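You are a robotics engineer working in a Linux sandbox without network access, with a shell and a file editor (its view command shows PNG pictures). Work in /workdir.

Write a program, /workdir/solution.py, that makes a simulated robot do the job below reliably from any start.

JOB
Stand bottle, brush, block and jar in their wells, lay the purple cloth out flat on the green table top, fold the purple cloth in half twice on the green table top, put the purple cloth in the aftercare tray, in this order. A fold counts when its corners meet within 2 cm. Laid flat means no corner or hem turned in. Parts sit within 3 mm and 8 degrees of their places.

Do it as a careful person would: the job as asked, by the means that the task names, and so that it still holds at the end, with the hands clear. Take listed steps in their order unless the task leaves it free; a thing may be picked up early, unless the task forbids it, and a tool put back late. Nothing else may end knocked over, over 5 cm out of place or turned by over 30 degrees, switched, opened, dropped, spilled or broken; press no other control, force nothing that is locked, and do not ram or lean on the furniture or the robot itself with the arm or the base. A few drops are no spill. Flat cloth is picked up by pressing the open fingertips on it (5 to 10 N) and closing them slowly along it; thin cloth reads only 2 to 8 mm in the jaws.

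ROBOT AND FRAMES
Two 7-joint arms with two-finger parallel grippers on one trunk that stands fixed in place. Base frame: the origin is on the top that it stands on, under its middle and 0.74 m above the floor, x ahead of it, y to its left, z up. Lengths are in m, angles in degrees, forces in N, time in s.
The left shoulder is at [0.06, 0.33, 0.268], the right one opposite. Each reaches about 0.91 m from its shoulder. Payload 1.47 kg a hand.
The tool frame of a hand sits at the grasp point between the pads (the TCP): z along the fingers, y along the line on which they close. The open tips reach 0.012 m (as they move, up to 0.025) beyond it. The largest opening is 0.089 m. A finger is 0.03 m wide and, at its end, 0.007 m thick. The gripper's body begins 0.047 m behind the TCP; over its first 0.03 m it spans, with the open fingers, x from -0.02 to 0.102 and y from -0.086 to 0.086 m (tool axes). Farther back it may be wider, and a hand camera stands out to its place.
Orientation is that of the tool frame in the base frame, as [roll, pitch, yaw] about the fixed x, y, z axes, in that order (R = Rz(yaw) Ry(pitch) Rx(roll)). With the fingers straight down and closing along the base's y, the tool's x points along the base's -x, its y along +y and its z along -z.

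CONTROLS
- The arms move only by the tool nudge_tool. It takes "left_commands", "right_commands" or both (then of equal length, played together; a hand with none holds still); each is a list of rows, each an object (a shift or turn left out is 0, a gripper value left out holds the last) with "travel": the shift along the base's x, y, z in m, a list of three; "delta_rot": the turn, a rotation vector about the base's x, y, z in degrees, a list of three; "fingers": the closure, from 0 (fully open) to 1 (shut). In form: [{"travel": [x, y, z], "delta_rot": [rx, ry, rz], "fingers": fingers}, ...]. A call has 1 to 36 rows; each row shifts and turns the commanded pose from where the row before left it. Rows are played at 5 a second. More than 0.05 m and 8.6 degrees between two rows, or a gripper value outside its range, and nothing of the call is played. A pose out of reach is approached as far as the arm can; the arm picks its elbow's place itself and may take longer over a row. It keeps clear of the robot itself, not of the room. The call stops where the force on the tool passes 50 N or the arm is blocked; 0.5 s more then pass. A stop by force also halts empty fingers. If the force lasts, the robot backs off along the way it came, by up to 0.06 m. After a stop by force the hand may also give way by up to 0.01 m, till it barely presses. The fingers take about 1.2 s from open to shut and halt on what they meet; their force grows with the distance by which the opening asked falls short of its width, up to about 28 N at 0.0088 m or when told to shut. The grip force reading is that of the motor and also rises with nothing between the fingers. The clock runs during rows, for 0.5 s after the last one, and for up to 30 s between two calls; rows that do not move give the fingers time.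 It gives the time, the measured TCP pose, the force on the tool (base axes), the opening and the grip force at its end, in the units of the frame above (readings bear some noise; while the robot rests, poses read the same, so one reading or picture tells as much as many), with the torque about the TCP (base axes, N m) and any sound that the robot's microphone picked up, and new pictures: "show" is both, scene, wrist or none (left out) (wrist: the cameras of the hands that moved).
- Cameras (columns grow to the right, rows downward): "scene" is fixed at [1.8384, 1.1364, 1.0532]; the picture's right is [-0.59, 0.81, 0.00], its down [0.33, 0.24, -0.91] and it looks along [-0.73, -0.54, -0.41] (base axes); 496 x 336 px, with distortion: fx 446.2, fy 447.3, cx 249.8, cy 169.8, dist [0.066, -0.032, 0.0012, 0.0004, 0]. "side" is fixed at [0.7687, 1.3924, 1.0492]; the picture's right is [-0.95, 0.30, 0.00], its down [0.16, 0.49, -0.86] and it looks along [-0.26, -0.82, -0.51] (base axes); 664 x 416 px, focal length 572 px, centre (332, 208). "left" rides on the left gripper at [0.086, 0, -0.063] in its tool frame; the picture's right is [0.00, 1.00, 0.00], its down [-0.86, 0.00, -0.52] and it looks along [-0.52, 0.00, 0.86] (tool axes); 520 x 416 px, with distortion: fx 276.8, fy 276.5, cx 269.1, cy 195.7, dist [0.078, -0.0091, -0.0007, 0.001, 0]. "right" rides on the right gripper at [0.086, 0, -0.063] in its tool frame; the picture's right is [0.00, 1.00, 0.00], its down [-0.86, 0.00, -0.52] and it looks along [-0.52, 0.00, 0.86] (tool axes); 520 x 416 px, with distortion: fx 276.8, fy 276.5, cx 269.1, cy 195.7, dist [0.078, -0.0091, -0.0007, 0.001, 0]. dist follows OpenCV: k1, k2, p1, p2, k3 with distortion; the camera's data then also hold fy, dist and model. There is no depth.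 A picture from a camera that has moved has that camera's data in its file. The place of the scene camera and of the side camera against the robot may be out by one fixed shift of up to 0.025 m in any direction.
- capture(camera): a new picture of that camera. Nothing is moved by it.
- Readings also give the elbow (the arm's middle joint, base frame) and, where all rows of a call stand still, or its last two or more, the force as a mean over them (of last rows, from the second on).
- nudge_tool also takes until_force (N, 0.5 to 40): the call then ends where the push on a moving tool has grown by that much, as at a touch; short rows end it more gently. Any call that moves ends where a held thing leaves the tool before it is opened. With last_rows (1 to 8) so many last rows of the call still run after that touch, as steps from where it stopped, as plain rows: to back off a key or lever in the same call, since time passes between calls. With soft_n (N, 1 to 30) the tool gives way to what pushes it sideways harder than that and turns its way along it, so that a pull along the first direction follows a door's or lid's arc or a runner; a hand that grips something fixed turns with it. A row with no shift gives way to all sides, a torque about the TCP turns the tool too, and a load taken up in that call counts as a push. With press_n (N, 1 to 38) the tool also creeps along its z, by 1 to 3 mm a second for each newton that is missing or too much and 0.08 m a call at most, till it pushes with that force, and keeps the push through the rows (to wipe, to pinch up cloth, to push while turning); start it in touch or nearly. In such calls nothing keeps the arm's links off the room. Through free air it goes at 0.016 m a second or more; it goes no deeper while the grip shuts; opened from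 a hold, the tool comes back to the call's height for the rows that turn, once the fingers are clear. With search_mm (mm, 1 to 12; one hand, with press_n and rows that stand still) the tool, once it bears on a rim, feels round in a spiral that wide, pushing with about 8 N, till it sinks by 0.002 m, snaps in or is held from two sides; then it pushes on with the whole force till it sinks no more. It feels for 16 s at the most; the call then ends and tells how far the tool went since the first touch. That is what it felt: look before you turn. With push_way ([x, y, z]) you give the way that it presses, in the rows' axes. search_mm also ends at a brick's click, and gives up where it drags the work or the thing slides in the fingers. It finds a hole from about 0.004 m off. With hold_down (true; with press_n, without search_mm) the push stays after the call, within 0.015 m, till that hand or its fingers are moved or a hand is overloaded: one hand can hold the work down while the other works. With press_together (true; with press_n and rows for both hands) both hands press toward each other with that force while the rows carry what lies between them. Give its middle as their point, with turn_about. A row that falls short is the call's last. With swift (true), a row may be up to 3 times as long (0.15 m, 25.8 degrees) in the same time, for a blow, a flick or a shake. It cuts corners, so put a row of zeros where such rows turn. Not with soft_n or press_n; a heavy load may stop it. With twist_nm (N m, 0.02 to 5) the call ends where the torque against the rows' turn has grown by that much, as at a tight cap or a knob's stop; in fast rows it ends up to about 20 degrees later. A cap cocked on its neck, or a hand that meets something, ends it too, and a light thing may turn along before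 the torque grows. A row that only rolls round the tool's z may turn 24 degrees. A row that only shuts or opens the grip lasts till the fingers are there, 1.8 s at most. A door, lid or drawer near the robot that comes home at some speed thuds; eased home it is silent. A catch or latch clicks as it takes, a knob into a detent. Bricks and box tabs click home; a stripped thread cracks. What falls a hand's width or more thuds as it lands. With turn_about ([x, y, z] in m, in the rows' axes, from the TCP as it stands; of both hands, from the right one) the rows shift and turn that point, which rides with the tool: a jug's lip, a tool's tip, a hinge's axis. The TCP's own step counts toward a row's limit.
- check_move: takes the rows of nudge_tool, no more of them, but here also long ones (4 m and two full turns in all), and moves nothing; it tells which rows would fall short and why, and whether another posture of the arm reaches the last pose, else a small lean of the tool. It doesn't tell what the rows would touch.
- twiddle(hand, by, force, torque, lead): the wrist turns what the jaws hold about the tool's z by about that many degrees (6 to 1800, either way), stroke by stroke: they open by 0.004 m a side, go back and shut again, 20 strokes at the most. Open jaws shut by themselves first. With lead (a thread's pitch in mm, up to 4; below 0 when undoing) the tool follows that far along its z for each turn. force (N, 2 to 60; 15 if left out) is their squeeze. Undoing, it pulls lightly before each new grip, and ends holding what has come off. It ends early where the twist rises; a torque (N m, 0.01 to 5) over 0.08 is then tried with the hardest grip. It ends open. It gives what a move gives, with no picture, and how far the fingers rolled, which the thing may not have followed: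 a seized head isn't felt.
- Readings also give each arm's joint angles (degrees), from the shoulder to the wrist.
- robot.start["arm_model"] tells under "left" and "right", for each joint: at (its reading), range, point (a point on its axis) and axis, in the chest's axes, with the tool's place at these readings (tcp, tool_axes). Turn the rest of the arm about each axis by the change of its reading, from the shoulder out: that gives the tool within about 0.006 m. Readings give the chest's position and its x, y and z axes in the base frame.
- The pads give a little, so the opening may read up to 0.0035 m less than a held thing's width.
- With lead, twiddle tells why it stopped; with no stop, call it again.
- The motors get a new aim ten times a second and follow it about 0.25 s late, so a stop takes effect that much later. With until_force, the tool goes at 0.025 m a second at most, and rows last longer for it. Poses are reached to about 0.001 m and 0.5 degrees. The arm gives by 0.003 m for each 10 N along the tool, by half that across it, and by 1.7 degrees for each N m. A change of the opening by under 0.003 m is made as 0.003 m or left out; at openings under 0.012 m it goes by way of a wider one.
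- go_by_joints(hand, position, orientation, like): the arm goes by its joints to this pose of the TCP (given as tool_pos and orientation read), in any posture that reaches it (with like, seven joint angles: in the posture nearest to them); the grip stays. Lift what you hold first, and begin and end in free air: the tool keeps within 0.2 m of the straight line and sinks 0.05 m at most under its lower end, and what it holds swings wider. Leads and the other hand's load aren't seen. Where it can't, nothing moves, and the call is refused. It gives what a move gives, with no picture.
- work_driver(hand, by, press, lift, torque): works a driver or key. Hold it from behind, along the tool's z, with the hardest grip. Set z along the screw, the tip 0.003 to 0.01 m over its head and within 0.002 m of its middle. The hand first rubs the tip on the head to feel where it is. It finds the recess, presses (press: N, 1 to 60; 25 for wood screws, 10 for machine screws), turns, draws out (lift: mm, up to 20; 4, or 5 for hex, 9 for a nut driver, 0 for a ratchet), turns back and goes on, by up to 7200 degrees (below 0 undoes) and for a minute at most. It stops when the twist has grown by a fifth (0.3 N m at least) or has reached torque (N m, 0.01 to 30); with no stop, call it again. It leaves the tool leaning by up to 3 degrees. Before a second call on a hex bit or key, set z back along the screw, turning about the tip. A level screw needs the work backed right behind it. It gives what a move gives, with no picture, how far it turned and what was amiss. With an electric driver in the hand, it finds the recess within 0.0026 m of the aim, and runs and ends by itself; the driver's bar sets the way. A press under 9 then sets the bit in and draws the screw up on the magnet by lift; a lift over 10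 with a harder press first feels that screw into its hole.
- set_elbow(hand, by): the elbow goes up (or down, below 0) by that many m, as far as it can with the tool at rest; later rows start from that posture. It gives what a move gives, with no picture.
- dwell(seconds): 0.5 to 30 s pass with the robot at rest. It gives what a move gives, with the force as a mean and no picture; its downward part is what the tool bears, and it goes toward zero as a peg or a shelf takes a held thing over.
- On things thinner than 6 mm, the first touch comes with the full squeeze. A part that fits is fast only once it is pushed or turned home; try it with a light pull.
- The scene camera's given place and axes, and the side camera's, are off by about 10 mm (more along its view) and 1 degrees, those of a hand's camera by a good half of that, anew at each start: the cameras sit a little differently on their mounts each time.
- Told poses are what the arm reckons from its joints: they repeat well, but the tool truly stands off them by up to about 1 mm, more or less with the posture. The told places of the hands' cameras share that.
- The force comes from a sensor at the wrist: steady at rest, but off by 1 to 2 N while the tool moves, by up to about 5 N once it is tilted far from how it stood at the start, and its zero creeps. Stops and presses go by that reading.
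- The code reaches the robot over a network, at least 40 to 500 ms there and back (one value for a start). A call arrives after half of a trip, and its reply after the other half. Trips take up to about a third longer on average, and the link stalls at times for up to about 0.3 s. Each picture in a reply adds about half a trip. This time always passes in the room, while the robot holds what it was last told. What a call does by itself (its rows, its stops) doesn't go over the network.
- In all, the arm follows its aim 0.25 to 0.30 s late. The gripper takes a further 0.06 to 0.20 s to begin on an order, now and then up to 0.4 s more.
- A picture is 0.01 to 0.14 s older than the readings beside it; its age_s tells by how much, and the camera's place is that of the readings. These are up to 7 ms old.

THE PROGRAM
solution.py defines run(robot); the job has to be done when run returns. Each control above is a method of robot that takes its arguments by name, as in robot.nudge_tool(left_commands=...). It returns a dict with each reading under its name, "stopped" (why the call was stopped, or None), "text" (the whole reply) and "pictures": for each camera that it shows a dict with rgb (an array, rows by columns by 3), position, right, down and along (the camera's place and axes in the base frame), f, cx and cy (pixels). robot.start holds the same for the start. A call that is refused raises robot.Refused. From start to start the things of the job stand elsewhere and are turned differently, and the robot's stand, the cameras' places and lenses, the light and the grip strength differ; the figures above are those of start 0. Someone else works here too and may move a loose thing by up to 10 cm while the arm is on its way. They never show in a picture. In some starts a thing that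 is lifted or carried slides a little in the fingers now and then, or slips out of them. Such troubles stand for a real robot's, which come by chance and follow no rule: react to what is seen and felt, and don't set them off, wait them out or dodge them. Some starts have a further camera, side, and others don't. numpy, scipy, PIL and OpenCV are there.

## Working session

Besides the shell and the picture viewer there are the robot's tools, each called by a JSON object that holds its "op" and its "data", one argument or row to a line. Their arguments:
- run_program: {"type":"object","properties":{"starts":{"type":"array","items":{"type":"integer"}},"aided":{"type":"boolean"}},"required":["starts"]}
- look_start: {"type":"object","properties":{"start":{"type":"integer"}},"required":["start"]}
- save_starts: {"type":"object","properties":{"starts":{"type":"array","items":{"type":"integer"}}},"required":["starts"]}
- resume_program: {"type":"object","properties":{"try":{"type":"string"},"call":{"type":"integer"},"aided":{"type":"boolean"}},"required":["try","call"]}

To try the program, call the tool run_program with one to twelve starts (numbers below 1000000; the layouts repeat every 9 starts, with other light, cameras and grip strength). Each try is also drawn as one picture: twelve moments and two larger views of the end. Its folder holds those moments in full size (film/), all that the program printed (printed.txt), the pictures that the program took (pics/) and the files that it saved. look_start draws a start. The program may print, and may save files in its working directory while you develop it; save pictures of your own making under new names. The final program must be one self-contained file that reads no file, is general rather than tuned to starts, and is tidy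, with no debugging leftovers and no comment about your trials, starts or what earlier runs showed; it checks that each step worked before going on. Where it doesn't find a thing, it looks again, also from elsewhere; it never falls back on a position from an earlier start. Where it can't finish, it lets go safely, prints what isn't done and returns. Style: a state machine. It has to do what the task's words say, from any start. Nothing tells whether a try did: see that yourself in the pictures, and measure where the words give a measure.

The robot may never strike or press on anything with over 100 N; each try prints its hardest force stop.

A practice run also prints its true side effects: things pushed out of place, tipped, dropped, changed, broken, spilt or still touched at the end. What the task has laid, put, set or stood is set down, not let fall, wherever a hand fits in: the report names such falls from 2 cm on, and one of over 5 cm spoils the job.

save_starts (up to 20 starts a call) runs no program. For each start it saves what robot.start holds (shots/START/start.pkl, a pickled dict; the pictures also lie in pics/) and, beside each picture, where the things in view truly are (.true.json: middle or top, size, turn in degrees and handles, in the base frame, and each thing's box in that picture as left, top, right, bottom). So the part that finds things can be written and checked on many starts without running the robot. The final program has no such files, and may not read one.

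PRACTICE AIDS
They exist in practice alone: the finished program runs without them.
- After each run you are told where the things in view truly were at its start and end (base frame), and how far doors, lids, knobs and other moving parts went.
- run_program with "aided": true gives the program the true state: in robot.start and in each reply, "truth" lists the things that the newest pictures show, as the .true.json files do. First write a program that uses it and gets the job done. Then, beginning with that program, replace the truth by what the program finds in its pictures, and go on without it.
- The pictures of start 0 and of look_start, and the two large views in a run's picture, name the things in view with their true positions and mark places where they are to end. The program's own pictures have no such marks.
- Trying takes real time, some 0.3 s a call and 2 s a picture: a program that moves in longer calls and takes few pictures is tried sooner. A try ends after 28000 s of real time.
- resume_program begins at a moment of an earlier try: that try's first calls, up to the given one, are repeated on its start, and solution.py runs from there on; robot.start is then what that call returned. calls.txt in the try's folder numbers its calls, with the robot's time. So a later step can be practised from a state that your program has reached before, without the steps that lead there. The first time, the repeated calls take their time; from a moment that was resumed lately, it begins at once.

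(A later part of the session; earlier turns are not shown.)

View /workdir/tmp/a.png

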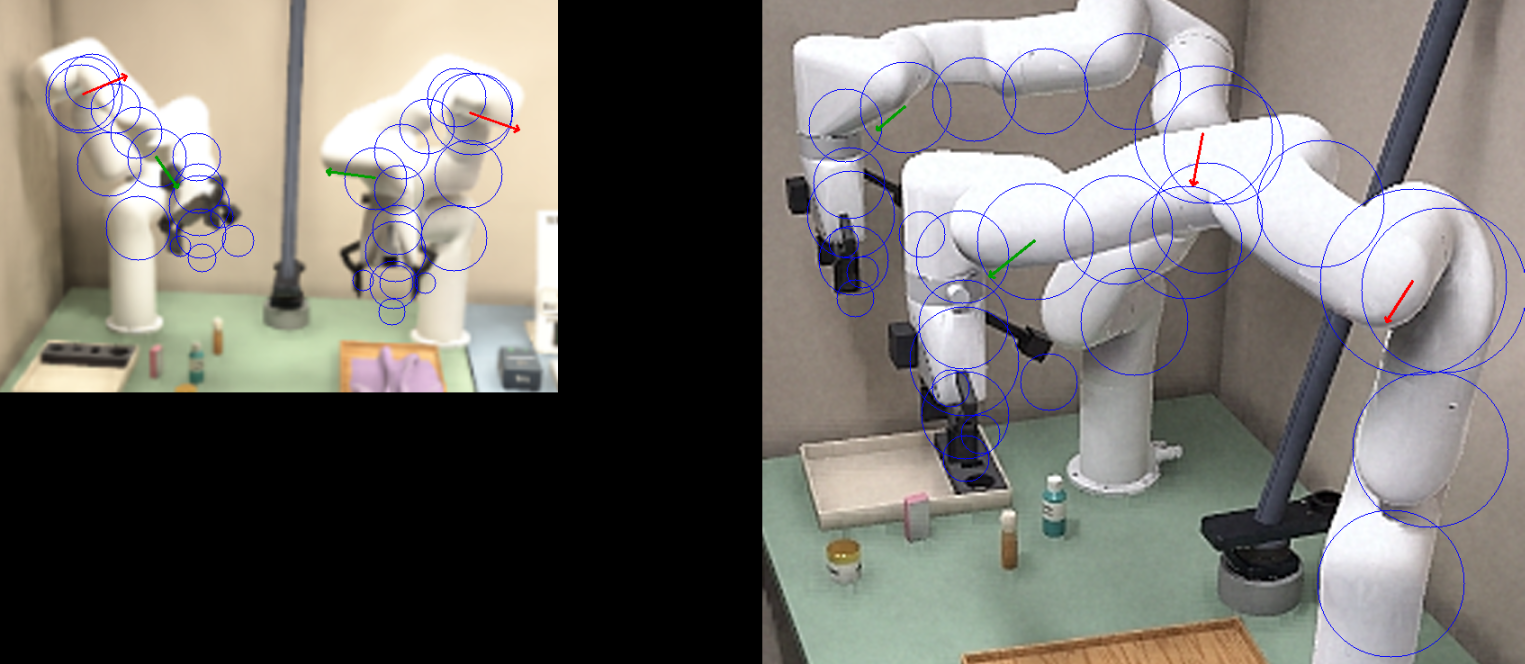

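```bash
cd /workdir && ls && wc -l src/*.py dev/*.py && cat src/a_head.py src/b_arm.py
```

```text
dev
pics
runs
shots
solution.py
src
start0
summ.py
tmp
  121 src/a_head.py
  151 src/b_arm.py
  200 src/c_rig.py
   45 src/d_view.py
   36 src/e_things.py
   98 src/f_plan.py
   30 dev/base0.py
    4 dev/build.py
   25 dev/cam0.py
  104 dev/clothlib.py
   32 dev/kin0.py
   27 dev/log.py
   13 dev/mont.py
    7 dev/off.py
   13 dev/sheet.py
   20 dev/t_c1.py
   33 dev/t_c2.py
    7 dev/t_c3.py
   26 dev/t_c4.py
   18 dev/t_c5.py
   19 dev/t_c6.py
   35 dev/t_c7.py
   35 dev/t_e1.py
   38 dev/t_e2.py
   22 dev/t_f1.py
   23 dev/t_f2.py
   21 dev/t_f3.py
   28 dev/t_f4.py
   37 dev/t_f5.py
   28 dev/t_f6.py
   28 dev/t_g1.py
   27 dev/t_g2.py
   20 dev/t_p1.py
   33 dev/t_parts.py
    9 dev/t_s1.py
    8 dev/truth.py
   15 dev/zoom.py
 1436 total
"""Stand four parts in their wells, lay the cloth flat, fold it twice and put it in the tray.

The job is a state machine (class Job).  Every state looks with the hand cameras,
acts, and names the next state; a step is left only after a picture has confirmed it.
Lengths are in metres, angles in degrees, positions in the robot's base frame.
"""
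import itertools
from dataclasses import dataclass, field, replace

import cv2
import numpy as np
from scipy import ndimage, optimize
from scipy.spatial.transform import Rotation

UP = np.array([0.0, 0.0, 1.0])
HANDS = ("left", "right")

# The fixed room.
TABLE_X = (-0.17, 0.54)
TABLE_Y = (-0.52, 0.375)
BACK_WALL_X = -0.185
SIDE_WALL_Y = -0.53
MAST_RADIUS = 0.07
COLUMN_RADIUS = 0.048

# The gripper.
MAX_OPENING = 0.0888


class Trouble(Exception):
    """A step did not go as planned; the state machine decides what follows."""


# ---------------------------------------------------------------- geometry

def turn(axis, degrees):
    return Rotation.from_rotvec(np.asarray(axis, float) * degrees, degrees=True).as_matrix()


def heading(degrees):
    return np.array([np.cos(np.radians(degrees)), np.sin(np.radians(degrees)), 0.0])


def bearing(vector):
    return float(np.degrees(np.arctan2(vector[1], vector[0])))


def wrap(degrees, period=360.0):
    return (degrees + period / 2) % period - period / 2


def unit(vector):
    return vector / np.maximum(np.linalg.norm(vector, axis=-1, keepdims=True), 1e-12)


def at_height(point, z):
    return np.array([point[0], point[1], z], float)


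def hand_axes(yaw, tilt=0.0):
    """Fingers down.  The camera faces along `yaw`; `tilt` leans the wrist the same way."""
    return turn(UP, yaw) @ turn((0, 1, 0), tilt) @ np.diag([-1.0, 1.0, -1.0])


@dataclass(frozen=True, eq=False)
class Pose:
    p: np.ndarray
    R: np.ndarray

    def shifted(self, by):
        return Pose(self.p + by, self.R)

    def raised(self, dz):
        return self.shifted(dz * UP)

    def apply(self, points):
        return np.asarray(points) @ self.R.T + self.p

    def local(self, points):
        return (np.asarray(points) - self.p) @ self.R

    def __matmul__(self, other):
        return Pose(self.apply(other.p), self.R @ other.R)

    def inverse(self):
        return Pose(-self.p @ self.R, self.R.T)

    def turn_to(self, other):
        return Rotation.from_matrix(other.R @ self.R.T).as_rotvec(degrees=True)

    def toward(self, other, share):
        return Pose(self.p + share * (other.p - self.p), turn(self.turn_to(other), share) @ self.R)


def sample_path(poses, step=0.02, step_turn=6.0):
    """The poses after the first on a polyline, at most a step apart."""
    samples = []
    for a, b in zip(poses, poses[1:]):
        size = max(np.linalg.norm(b.p - a.p) / step, np.linalg.norm(a.turn_to(b)) / step_turn)
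        count = max(1, int(np.ceil(size)))
        samples += [a.toward(b, (k + 1) / count) for k in range(count)]
    return samples


@dataclass(frozen=True, eq=False)
class Box:
    """An obstacle: a box with rounded upright edges, standing on the origin of its pose."""
    pose: Pose
    size: tuple
    rounding: float = 0.0

    def distance(self, points):
        half = np.array(self.size) / 2
        over = np.abs(self.pose.local(points) - half[2] * UP) - half
        flat = over[..., :2] + self.rounding
        side = (np.linalg.norm(np.maximum(flat, 0), axis=-1) + np.minimum(flat.max(-1), 0)
                - self.rounding)
        both = np.stack([side, over[..., 2]], -1)
        return np.linalg.norm(np.maximum(both, 0), axis=-1) + np.minimum(both.max(-1), 0)


# ---------------------------------------------------------------- the arms' shape and joints

def tip_reach(opening):
    """How far the fingertips stand beyond the TCP; the linkage swings on an arc."""
    return np.sqrt(0.0547 ** 2 - (opening / 2 - 0.0095) ** 2) - 0.030


def block_points(xs, ys, zs):
    return np.array(list(itertools.product(xs, ys, zs)), float)


def finger_points(opening):
    """Points on the fingers, in the tool frame."""
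    half, tip = opening / 2, tip_reach(opening)
    across = np.linspace(-0.015, 0.015, 5)
    one = np.vstack([
        block_points(across, (half, half + 0.007), (tip,)),
        block_points(across, (half, half + 0.014), tip - np.array([0.01, 0.02, 0.03, 0.04]))])
    return np.vstack([one, one * (1, -1, 1)])


def housing_points(opening):
    """Points on the knuckles, the gripper's body and its camera, in the tool frame."""
    half, tip = opening / 2, tip_reach(opening)
    knuckle = np.linspace((0, half + 0.018, tip - 0.045), (0, 0.056 + 0.7 * half, tip - 0.075), 4)
    knuckles = [(knuckle + (x, 0, 0)) * (1, side, 1) for x in (-0.01, 0.01) for side in (-1, 1)]
    return np.vstack(knuckles + [
        block_points((-0.027, 0, 0.027), np.linspace(-0.052, 0.052, 6), (-0.047,)),
        block_points((-0.035, 0.035), (-0.05, 0, 0.05), (-0.09, -0.14)),
        block_points((-0.058,), (-0.018, 0, 0.018), (-0.08, -0.125)),
        block_points((0.075, 0.093), (-0.02, 0, 0.02), (-0.055,)),
        block_points((0.11,), (-0.02, 0, 0.02), (-0.08,))])


def hand_clearance(poses, opening, obstacles):
    """The least gap between the hand at these poses and the obstacles, table and side wall."""
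    fingers = np.vstack([pose.apply(finger_points(opening)) for pose in poses])
    housing = np.vstack([pose.apply(housing_points(opening)) for pose in poses])
    points = np.vstack([fingers, housing])
    gaps = [housing[:, 2].min(), points[:, 1].min() - SIDE_WALL_Y]
    return min(gaps + [box.distance(points).min() for box in obstacles])


class Arm:
    """Forward and inverse kinematics and clearances; all methods take batches of postures."""

    RADII = np.array([0.07, 0.07, 0.07, 0.08, 0.055, 0.05, 0.05, 0.055, 0.045, 0.045,
                      0.055, 0.045, 0.03, 0.02, 0.02, 0.025])
    HAND_BALLS = np.array([[0, 0, -0.11], [0, 0, -0.05], [0.09, 0, -0.075],
                           [0, 0.055, -0.055], [0, -0.055, -0.055], [0, 0, 0]])
    FOREARM = 5

    def __init__(self, model, chest):
        self.rest = np.array(model["at"], float)
        self.range = np.array(model["range"], float)
        self.points = chest.apply(model["point"])
        self.axes = unit(np.array(model["axis"], float) @ chest.R.T)
        tool = Rotation.from_matrix(np.array(model["tool_axes"], float).T).as_matrix()
        self.tool = chest @ Pose(np.array(model["tcp"], float), tool)
        self.cross = np.array([np.cross(np.eye(3), axis) for axis in self.axes])
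        self.shoulder = self.points[0]

    def forward(self, q):
        """TCP positions, tool axes, and each joint's point and axis."""
        angles = np.radians(q - self.rest)[..., None, None]
        R, t = np.tile(np.eye(3), (len(q), 1, 1)), np.zeros((len(q), 3))
        points, axes = [], []
        for i, K in enumerate(self.cross):
            points.append(R @ self.points[i] + t)
            axes.append(R @ self.axes[i])
            R = R @ (np.eye(3) + np.sin(angles[:, i]) * K + (1 - np.cos(angles[:, i])) * (K @ K))
            t = points[-1] - R @ self.points[i]
        return R @ self.tool.p + t, R @ self.tool.R, np.stack(points, 1), np.stack(axes, 1)

    def step(self, q, goal):
        """The least joint motion toward the goal, and how far off the goal was."""
        p, R, points, axes = self.forward(q)
        twist = Rotation.from_matrix(goal.R @ R.transpose(0, 2, 1)).as_rotvec()
        error = np.concatenate([goal.p - p, twist], 1)
        J = np.concatenate([np.cross(axes, p[:, None] - points), axes], 2)
        gram = J.transpose(0, 2, 1) @ J + 1e-5 * np.eye(6)
        dq = np.degrees(J @ np.linalg.solve(gram, error[..., None]))[..., 0]
        dq *= np.minimum(1, 25 / np.maximum(np.abs(dq).max(1, keepdims=True), 1e-9))
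        return q + dq, np.linalg.norm(error, axis=1)

    def follow(self, q, poses):
        """The postures that the controller passes along the poses, and which paths hold."""
        path, held = [q], np.ones(len(q), bool)
        for pose in poses:
            for _ in range(3):
                q, error = self.step(q, pose)
            held &= (error < 0.002) & (np.abs(q - path[-1]).max(1) < 25)
            path.append(q)
        return np.stack(path, 1), held

    def postures(self, goal, count=120):
        """A spread of postures that reach the goal, with the wrist bent either way."""
        low, high = np.array([[-120, -70, -120, 60, -170, -90, -170],
                              [120, 70, 120, 175, 170, 120, 170]])
        q = np.random.default_rng(0).uniform(low, high, (count, 7))
        for _ in range(40):
            q, error = self.step(q, goal)
        q = wrap(q[error < 1e-4] - self.range.mean(1)) + self.range.mean(1)
        return q[(self.slack(q) > 0) & (np.abs(q[:, 5]) > 10)]

    def agility(self, q):
        """The Jacobian's least singular value; near zero the joints must race to follow."""
        p, _, points, axes = self.forward(q)
        J = np.concatenate([np.cross(axes, p[:, None] - points), 0.3 * axes], 2)
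        return np.sqrt(np.abs(np.linalg.eigvalsh(J.transpose(0, 2, 1) @ J)[:, 0]))

    def slack(self, q):
        return np.minimum(q - self.range[:, 0], self.range[:, 1] - q).min(-1)

    def balls(self, q):
        """Centres of the balls (radii in RADII) that cover the arm from shoulder to fingertips."""
        p, R, points, axes = self.forward(q)
        shoulder, upper, elbow, wrist, flange = (points[:, i] for i in (0, 2, 3, 4, 6))
        reach = np.sum((wrist - elbow) * axes[:, 4], 1, keepdims=True) * axes[:, 4]
        arm = [shoulder, (shoulder + upper) / 2, (upper + elbow) / 2, elbow, wrist - 0.8 * reach,
               wrist - 0.5 * reach, wrist - 0.25 * reach, wrist, flange + 0.07 * -R[:, :, 2], flange]
        hand = p[:, None] + self.HAND_BALLS @ R.transpose(0, 2, 1)
        return np.concatenate([np.stack(arm, 1), hand], 1)

    def margin(self, q, other=None):
        """The least gap to walls, mast, own column and the other arm's balls, or to a joint's end.

        Five degrees of joint travel count as a centimetre.  The hand's own gap to the side
        wall and to things on the table is left to hand_clearance.
        """
        flat = q.reshape(-1, 7)
        c, r = self.balls(flat), self.RADII
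        links = slice(0, len(r) - len(self.HAND_BALLS))
        far = slice(self.FOREARM + 1, None)
        own = c[:, far] - self.shoulder
        gaps = [c[..., 0] - r - BACK_WALL_X,
                c[:, links, 1] - r[links] - SIDE_WALL_Y,
                c[:, links, 2] - r[links] - 0.055,
                np.linalg.norm(c[..., :2], axis=-1) - r - MAST_RADIUS + 0.03,
                np.linalg.norm(own, axis=-1) - r[far] - r[0],
                np.linalg.norm(np.where(UP, np.maximum(own, 0), own), axis=-1) - r[far] - COLUMN_RADIUS,
                0.002 * self.slack(flat)[:, None],
                0.002 * (flat[:, 3:4] - 25),
                0.7 * (self.agility(flat)[:, None] - 0.015)]
        if other is not None:
            other = np.broadcast_to(other, q.shape[:-1] + other.shape[-2:]).reshape(len(flat), -1, 3)
            apart = np.linalg.norm(c[:, :, None] - other[:, None], axis=-1)
            gaps.append((apart - r[:, None] - r).min(2))
        return np.concatenate(gaps, 1).min(1).reshape(q.shape[:-1])
```

```bash
cd /workdir && cat src/c_rig.py src/d_view.py src/e_things.py src/f_plan.py
```

```text
# ---------------------------------------------------------------- driving the robot

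class Rig:
    """The robot with its commanded poses, and moves that are checked before they are made."""

    SAFE_MARGIN = 0.02
    HIGH = 0.17

    def __init__(self, robot):
        self.robot = robot
        self.reading = robot.start
        chest = Pose(np.array(robot.start["chest position"], float),
                     np.array(robot.start["chest axes"], float).T)
        self.arms = {h: Arm(robot.start["arm_model"][h], chest) for h in HANDS}
        self.aim = {h: self.pose(h) for h in HANDS}
        self.pressed = dict.fromkeys(HANDS, False)
        self.mount = {h: np.zeros(6) for h in HANDS}

    def pose(self, hand):
        axes = Rotation.from_euler("xyz", self.reading[hand + "_orientation"], degrees=True)
        return Pose(np.array(self.reading[hand + "_tool_pos"], float), axes.as_matrix())

    def joints(self, hand):
        return np.array([self.reading[hand + "_joint angles"]], float)

    def opening(self, hand):
        return float(self.reading[hand + "_grip_width"])

    def force(self, hand):
        return np.array(self.reading[hand + "_force"], float)

    def other_balls(self, hand):
        other = HANDS[1 - HANDS.index(hand)]
        return self.arms[other].balls(self.joints(other))[0]

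    def look(self, hand):
        picture = self.robot.capture(camera=hand)["pictures"][hand]
        return View(picture, self.mount[hand], self.pose(hand), self.opening(hand))

    def play(self, rows, **options):
        """Play rows, given for each hand; return why the robot stopped early, if it did."""
        length = max(map(len, rows.values()))
        for first in range(0, length, 36):
            chunk = {h: (r + [{}] * length)[first:min(first + 36, length)] for h, r in rows.items()}
            self.reading = self.robot.nudge_tool(
                **{h + "_commands": r for h, r in chunk.items()}, **options)
            for hand, played in chunk.items():
                aim = self.aim[hand]
                for row in played:
                    aim = Pose(aim.p + row.get("travel", 0), turn(row.get("delta_rot", 0 * UP), 1) @ aim.R)
                now = self.pose(hand)
                astray = np.linalg.norm(aim.p - now.p) > 0.008 or np.linalg.norm(aim.turn_to(now)) > 3
                pressing = bool(self.reading["stopped"]) or "press_n" in options
                self.aim[hand] = now if pressing or astray or self.pressed[hand] else aim
                self.pressed[hand] = pressing
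            if self.reading["stopped"]:
                return self.reading["stopped"]
        return None

    def rows(self, paths, speed):
        """Rows that take the hands through their waypoints in step, easing in and out."""
        paths = {h: [self.aim[h]] + list(path) for h, path in paths.items()}
        legs = len(next(iter(paths.values()))) - 1
        rows = {h: [] for h in paths}
        for leg in range(legs):
            shifts = {h: path[leg + 1].p - path[leg].p for h, path in paths.items()}
            turns = {h: path[leg].turn_to(path[leg + 1]) for h, path in paths.items()}
            size = max(max(np.linalg.norm(shifts[h]) / (speed / 5), np.linalg.norm(turns[h]) / 8)
                       for h in paths)
            shares = [1.0] * max(1, int(np.ceil(size)))
            if size > 1 and leg == 0:
                shares = [0.4] + shares
            if size > 1 and leg == legs - 1:
                shares = shares + [0.4]
            for share in np.array(shares) / sum(shares):
                for h in paths:
                    rows[h].append({"travel": (shifts[h] * share).tolist(),
                                    "delta_rot": (turns[h] * share).tolist()})
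        return rows

    def move(self, paths, speed=0.2, openings=None, rest=0, **options):
        """Move along waypoints; a stop that was not asked for is Trouble."""
        rows = self.rows(paths, speed)
        for hand, opening in (openings or {}).items():
            rows[hand][0]["fingers"] = closure(opening)
        stop = self.play({h: r + [{}] * rest for h, r in rows.items()}, **options)
        if stop and "until_force" not in options:
            raise Trouble(stop)
        return stop

    def grip(self, openings, steps=1, rest=2, **options):
        """Bring the fingers to these openings, in even steps."""
        rows = {h: [{"fingers": closure(w)} for w in np.linspace(self.opening(h), goal, steps + 1)[1:]]
                + [{}] * rest for h, goal in openings.items()}
        return self.play(rows, **options)

    def margin_along(self, hand, q, poses):
        """For each starting posture, the arm's least margin along the poses."""
        arm = self.arms[hand]
        path, held = arm.follow(q, sample_path(poses))
        return np.where(held, arm.margin(path, self.other_balls(hand)).min(1), -1.0)

    def best_posture(self, hand, poses):
        """The posture at the first pose from which the others are best followed, and its margin."""
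        arm, now = self.arms[hand], self.joints(hand)
        continued, held = arm.follow(now, sample_path([self.aim[hand], poses[0]]))
        q = np.vstack([continued[held, -1], arm.postures(poses[0])])
        if not len(q):
            return None, -1.0
        margins = self.margin_along(hand, q, poses)
        merit = np.minimum(margins, 1.5 * self.SAFE_MARGIN) - 2e-5 * np.linalg.norm(q - now, axis=1)
        return q[merit.argmax()], float(margins[merit.argmax()])

    def best_pair(self, paths):
        """Postures at the paths' starts that let both arms follow them in step, and their margin."""
        counts = np.max([[len(sample_path([a, b])) for a, b in zip(p, p[1:])] for p in paths.values()], 0)
        choices = {}
        for hand, poses in paths.items():
            arm, now = self.arms[hand], self.joints(hand)
            continued, held = arm.follow(now, sample_path([self.aim[hand], poses[0]]))
            q = np.vstack([continued[held, -1], arm.postures(poses[0])])
            if not len(q):
                return None, -1.0
            steps = [a.toward(b, (k + 1) / n) for a, b, n in zip(poses, poses[1:], counts) for k in range(n)]
            path, held = arm.follow(q, steps)
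            margins = np.where(held, arm.margin(path).min(1), -1.0)
            effort = 2e-5 * np.linalg.norm(q - now, axis=1)
            order = np.argsort(effort - np.minimum(margins, 1.5 * self.SAFE_MARGIN))[:12]
            choices[hand] = [(q[i], margins[i], effort[i], arm.balls(path[i])) for i in order]
        rated = []
        for left, right in itertools.product(choices["left"], choices["right"]):
            apart = np.linalg.norm(left[3][:, :, None] - right[3][:, None], axis=-1)
            margin = min(left[1], right[1], (apart - Arm.RADII[:, None] - Arm.RADII).min())
            merit = min(margin, 1.5 * self.SAFE_MARGIN) - left[2] - right[2]
            rated.append((merit, {"left": left[0], "right": right[0]}, margin))
        return max(rated, key=lambda entry: entry[0])[1:]

    def travel(self, hand, goal, then=(), opening=None, obstacles=(), posture=None):
        """Take an empty hand through free air to a pose from which `then` can be followed."""
        start = self.aim[hand]
        width = max(self.opening(hand), opening or 0)
        high = [start.raised(max(0, self.HIGH - start.p[2])), goal.raised(max(0, self.HIGH - goal.p[2]))]
        openings = None if opening is None else {hand: opening}
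        if posture is None:
            posture, margin = self.best_posture(hand, [high[1], goal, *then])
        else:
            margin = self.margin_along(hand, posture[None], [high[1], goal, *then])[0]
        if margin < 0:
            raise Trouble(f"the {hand} arm has no clear posture there")
        here = self.arms[hand].margin(self.joints(hand), self.other_balls(hand))[0]
        needed = min(self.SAFE_MARGIN, margin - 0.003, here - 0.003)
        room = min(0.015, hand_clearance([start, goal], width, obstacles) - 0.002)
        for route in ([goal], high + [goal]):
            if (hand_clearance(sample_path([start, *route]), width, obstacles) > room
                    and self.margin_along(hand, self.joints(hand), [start, *route, *then])[0] > needed):
                return self.move({hand: route}, openings=openings, rest=1)
        if start.p[2] < self.HIGH - 0.005:
            self.move({hand: high[:1]})
        self.swing(hand, high[1], posture)
        return self.move({hand: [goal]}, openings=openings, rest=1)

    def swing(self, hand, goal, posture):
        """Change posture by the joints, through an open posture where the direct way is tight."""
        arm, now = self.arms[hand], self.joints(hand)[0]

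        def room(*postures):
            q = np.vstack([np.linspace(a, b, 16) for a, b in zip(postures, postures[1:])])
            p, R = arm.forward(q[2:-2])[:2]
            gap = hand_clearance(list(map(Pose, p, R)), self.opening(hand), [])
            return min(arm.margin(q[2:-2], self.other_balls(hand)).min(), gap, p[:, 2].min() - 0.12, 0.015)

        routes = [[posture]]
        if room(now, posture) < 0.015:
            stand = np.array([0.36, 0.75 * arm.shoulder[1], 0.25])
            routes += [[q, posture] for yaw in (0, 90, 180, 270)
                       for q in arm.postures(Pose(stand, hand_axes(yaw)), 30)]
        routes.sort(key=lambda r: 1e-6 * np.abs(np.diff([now, *r], axis=0)).sum() - room(now, *r))
        for route in routes[:6]:
            try:
                for q in route:
                    p, R = arm.forward(q[None])[:2]
                    self.by_joints(hand, goal if q is posture else Pose(p[0], R[0]), q)
                return
            except self.robot.Refused:
                continue
        raise Trouble(f"the {hand} arm cannot change its posture")

    def by_joints(self, hand, goal, posture):
        angles = Rotation.from_matrix(goal.R).as_euler("xyz", degrees=True)
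        self.reading = self.robot.go_by_joints(
            hand=hand, position=goal.p.tolist(), orientation=angles.tolist(), like=posture.tolist())
        self.aim[hand] = self.pose(hand)
        if self.reading["stopped"]:
            raise Trouble(self.reading["stopped"])


def closure(opening):
    return float(np.clip(1 - opening / MAX_OPENING, 0, 1))


# ---------------------------------------------------------------- pictures

class View:
    """A hand camera's picture.  `mount` corrects the camera's told place; it is shared and refined."""

    def __init__(self, picture, mount, tool, opening):
        self.rgb = np.asarray(picture["rgb"])
        axes = np.array([picture["right"], picture["down"], picture["along"]], float).T
        self.told = Pose(np.array(picture["position"], float), Rotation.from_matrix(axes).as_matrix())
        self.mount, self.tool, self.opening = mount, tool, opening
        self.focal = np.array([picture["f"], picture.get("fy", picture["f"])], float)
        self.centre = np.array([picture["cx"], picture["cy"]], float)
        self.lens = np.array(picture.get("dist", [0.0] * 5), float)

    @property
    def pose(self):
        return self.told @ Pose(self.mount[:3], turn(self.mount[3:], 1))

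    def project(self, points):
        local = self.pose.local(points)
        depth = np.maximum(local[..., 2], 1e-3)
        x, y = np.clip(local[..., 0] / depth, -2, 2), np.clip(local[..., 1] / depth, -2, 2)
        k1, k2, p1, p2, k3 = self.lens
        r2 = x * x + y * y
        near = np.minimum(r2, 2.0)
        gain = 1 + near * (k1 + near * (k2 + near * k3))
        bent = np.stack([x * gain + 2 * p1 * x * y + p2 * (r2 + 2 * x * x),
                         y * gain + p1 * (r2 + 2 * y * y) + 2 * p2 * x * y], -1)
        return bent * self.focal + self.centre

    def on_plane(self, pixels, z):
        """Where the rays through these pixels meet the level plane at height z."""
        matrix = np.array([[self.focal[0], 0, self.centre[0]], [0, self.focal[1], self.centre[1]], UP])
        flat = cv2.undistortPoints(np.asarray(pixels, float).reshape(-1, 1, 2), matrix, self.lens)[:, 0]
        rays = np.c_[flat, np.ones(len(flat))] @ self.pose.R.T
        return self.pose.p + rays * ((z - self.pose.p[2]) / np.minimum(rays[:, 2], -1e-3))[:, None]


def camera_over(point, height, yaw, tilt=31.0):
    """The hand pose that puts the camera `height` above the table, looking at the point."""
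    R = hand_axes(yaw, tilt)
    along = R @ unit(np.array([-0.52, 0, 0.86]))
    return Pose(at_height(point, 0) + along * height / along[2] - R @ (0.086, 0, -0.063), R)


# ---------------------------------------------------------------- the things of the job

@dataclass(frozen=True, eq=False)
class Part:
    """A part; its frame has the origin in the middle of its foot and z along its axis."""
    name: str
    size: tuple
    round: bool
    well_y: float
    grip_from: float

    @property
    def corners(self):
        x, y, z = self.size
        return block_points((-x / 2, 0, x / 2), (-y / 2, 0, y / 2), np.linspace(0, z, 4))

    def box(self, pose):
        return Box(pose, self.size, self.size[0] / 2 if self.round else 0.0)

    def seat(self, tray):
        return tray @ Pose(np.array([WELLS_X, self.well_y, TRAY_FLOOR]), np.eye(3))


PARTS = (
    Part("bottle", (0.03, 0.03, 0.079), True, -0.0675, 0.031),
    Part("brush", (0.022, 0.022, 0.076), True, -0.025, 0.036),
    Part("block", (0.03, 0.016, 0.06), False, 0.0123, 0.031),
    Part("jar", (0.041, 0.041, 0.042), True, 0.0615, 0.0275),
)

# The aftercare tray; its x axis points from the wells to the cloth's compartment.
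TRAY_SIZE = (0.256, 0.192, 0.028)
TRAY_FLOOR = 0.004
WELLS_X = -0.0915


# ---------------------------------------------------------------- planning a part's transfer

@dataclass(frozen=True, eq=False)
class Transfer:
    """How the right hand takes a part from `pick` to `place`."""
    pick: Pose
    place: Pose
    width: float
    way: list = field(default_factory=list)
    posture: np.ndarray = None

    @property
    def hover(self):
        return self.pick.raised(0.065)


def grasp_on(part, yaw, tilt):
    """The hand's pose on an upright part, in the part's frame, and the part's width there."""
    R = hand_axes(yaw, tilt)
    width = part.size[1] if abs(R[1, 1]) > 0.5 else part.size[0]
    fingertip = finger_points(width)[:5].mean(0) * UP
    lowest = (finger_points(width) @ R.T)[:, 2].min()
    pad = R @ (fingertip - 0.008 * UP)
    return Pose(np.array([-pad[0], -pad[1], part.grip_from - lowest]), R), width


def carrying_way(start, end, grasp, part, width, obstacles):
    """Waypoints from above one place to above another: low where there is room, else over the top."""
    def raised_to(pose, foot_z):
        return pose.raised(foot_z - (pose @ grasp.inverse()).apply(part.corners)[:, 2].min())

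    def room(way):
        poses = sample_path(way)
        load = np.vstack([(pose @ grasp.inverse()).apply(part.corners) for pose in poses])
        return min([hand_clearance(poses, width, obstacles)] + [b.distance(load).min() for b in obstacles])

    first, last = raised_to(start, 0.04), raised_to(end, 0.04)
    enough = min(0.01, room([first, first]) - 0.001, room([last, last]) - 0.001)
    middle = first.toward(last, 0.5)
    ways = [[first, last]] + [[first, middle.shifted(reach * heading(angle)), last]
                              for reach in (0.05, 0.1) for angle in range(0, 360, 45)]
    over = [raised_to(start, 0.095), raised_to(end, 0.095)]
    return next((way for way in ways if room(way) > enough), [first, *over, last])


def plan_transfer(rig, part, pose, goal, obstacles):
    """Choose a grasp and an arm posture that suit both where the part stands and its well."""
    options = []
    yaws = range(0, 360, 15 if part.round else 90)
    for yaw, tilt in itertools.product(yaws, (0, -15, 15, -30, 30, 42)):
        grasp, width = grasp_on(part, yaw, tilt)
        place = goal @ grasp
        place_gap = hand_clearance([place, place.raised(0.03)], width + 0.008, obstacles)
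        if place_gap < 0.002:
            continue
        for spin in (0, -20, 20, -45, 45, -70, 70, -90, 90) if part.round else (0,):
            facing = Pose(pose.p, turn(UP, spin) @ goal.R) if part.round else pose
            if not part.round and facing.R[:, 0] @ goal.R[:, 0] < 0:
                facing = Pose(pose.p, turn(UP, 180) @ pose.R)
            pick = facing @ grasp
            pick_gap = hand_clearance([pick, pick.raised(0.03)], width + 0.016, obstacles)
            if pick_gap > 0.002:
                cost = (abs(tilt + 3) / 30 + abs(spin) / 120 + 60 * max(0, 0.014 - pick_gap)
                        + 150 * max(0, 0.012 - place_gap) + abs(wrap(yaw - 240)) / 400)
                options.append((cost, grasp, Transfer(pick, place, width)))
    return choose_transfer(rig, part, options, obstacles)


def choose_transfer(rig, part, options, obstacles):
    """The cheapest option that the arm can carry out with a margin."""
    arm, known, best = rig.arms["right"], {}, (np.inf, None)

    def margin_at(pose):
        key = (*pose.p.round(3), *pose.R.round(1).ravel())
        if key not in known:
            known[key] = np.max(arm.margin(arm.postures(pose, 60)), initial=-1.0)
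        return known[key]

    for cost, grasp, option in sorted(options, key=lambda entry: entry[0]):
        if cost > best[0] - 0.3:
            break
        if any(cost + tightness(margin_at(pose)) > best[0] - 0.3 for pose in (option.place, option.pick)):
            continue
        way = carrying_way(option.pick, option.place, grasp, part, option.width, obstacles)
        above = option.hover.raised(max(0, rig.HIGH - option.hover.p[2]))
        posture, margin = rig.best_posture(
            "right", [above, option.pick, *way, option.place, option.place.raised(0.1)])
        if cost + tightness(margin) < best[0]:
            best = cost + tightness(margin), replace(option, way=way, posture=posture)
    if best[1] is None:
        raise Trouble(f"no clear way to move the {part.name}")
    return best[1]


def tightness(margin):
    return np.inf if margin < 0.002 else 100 * max(0.0, 0.025 - margin)
```

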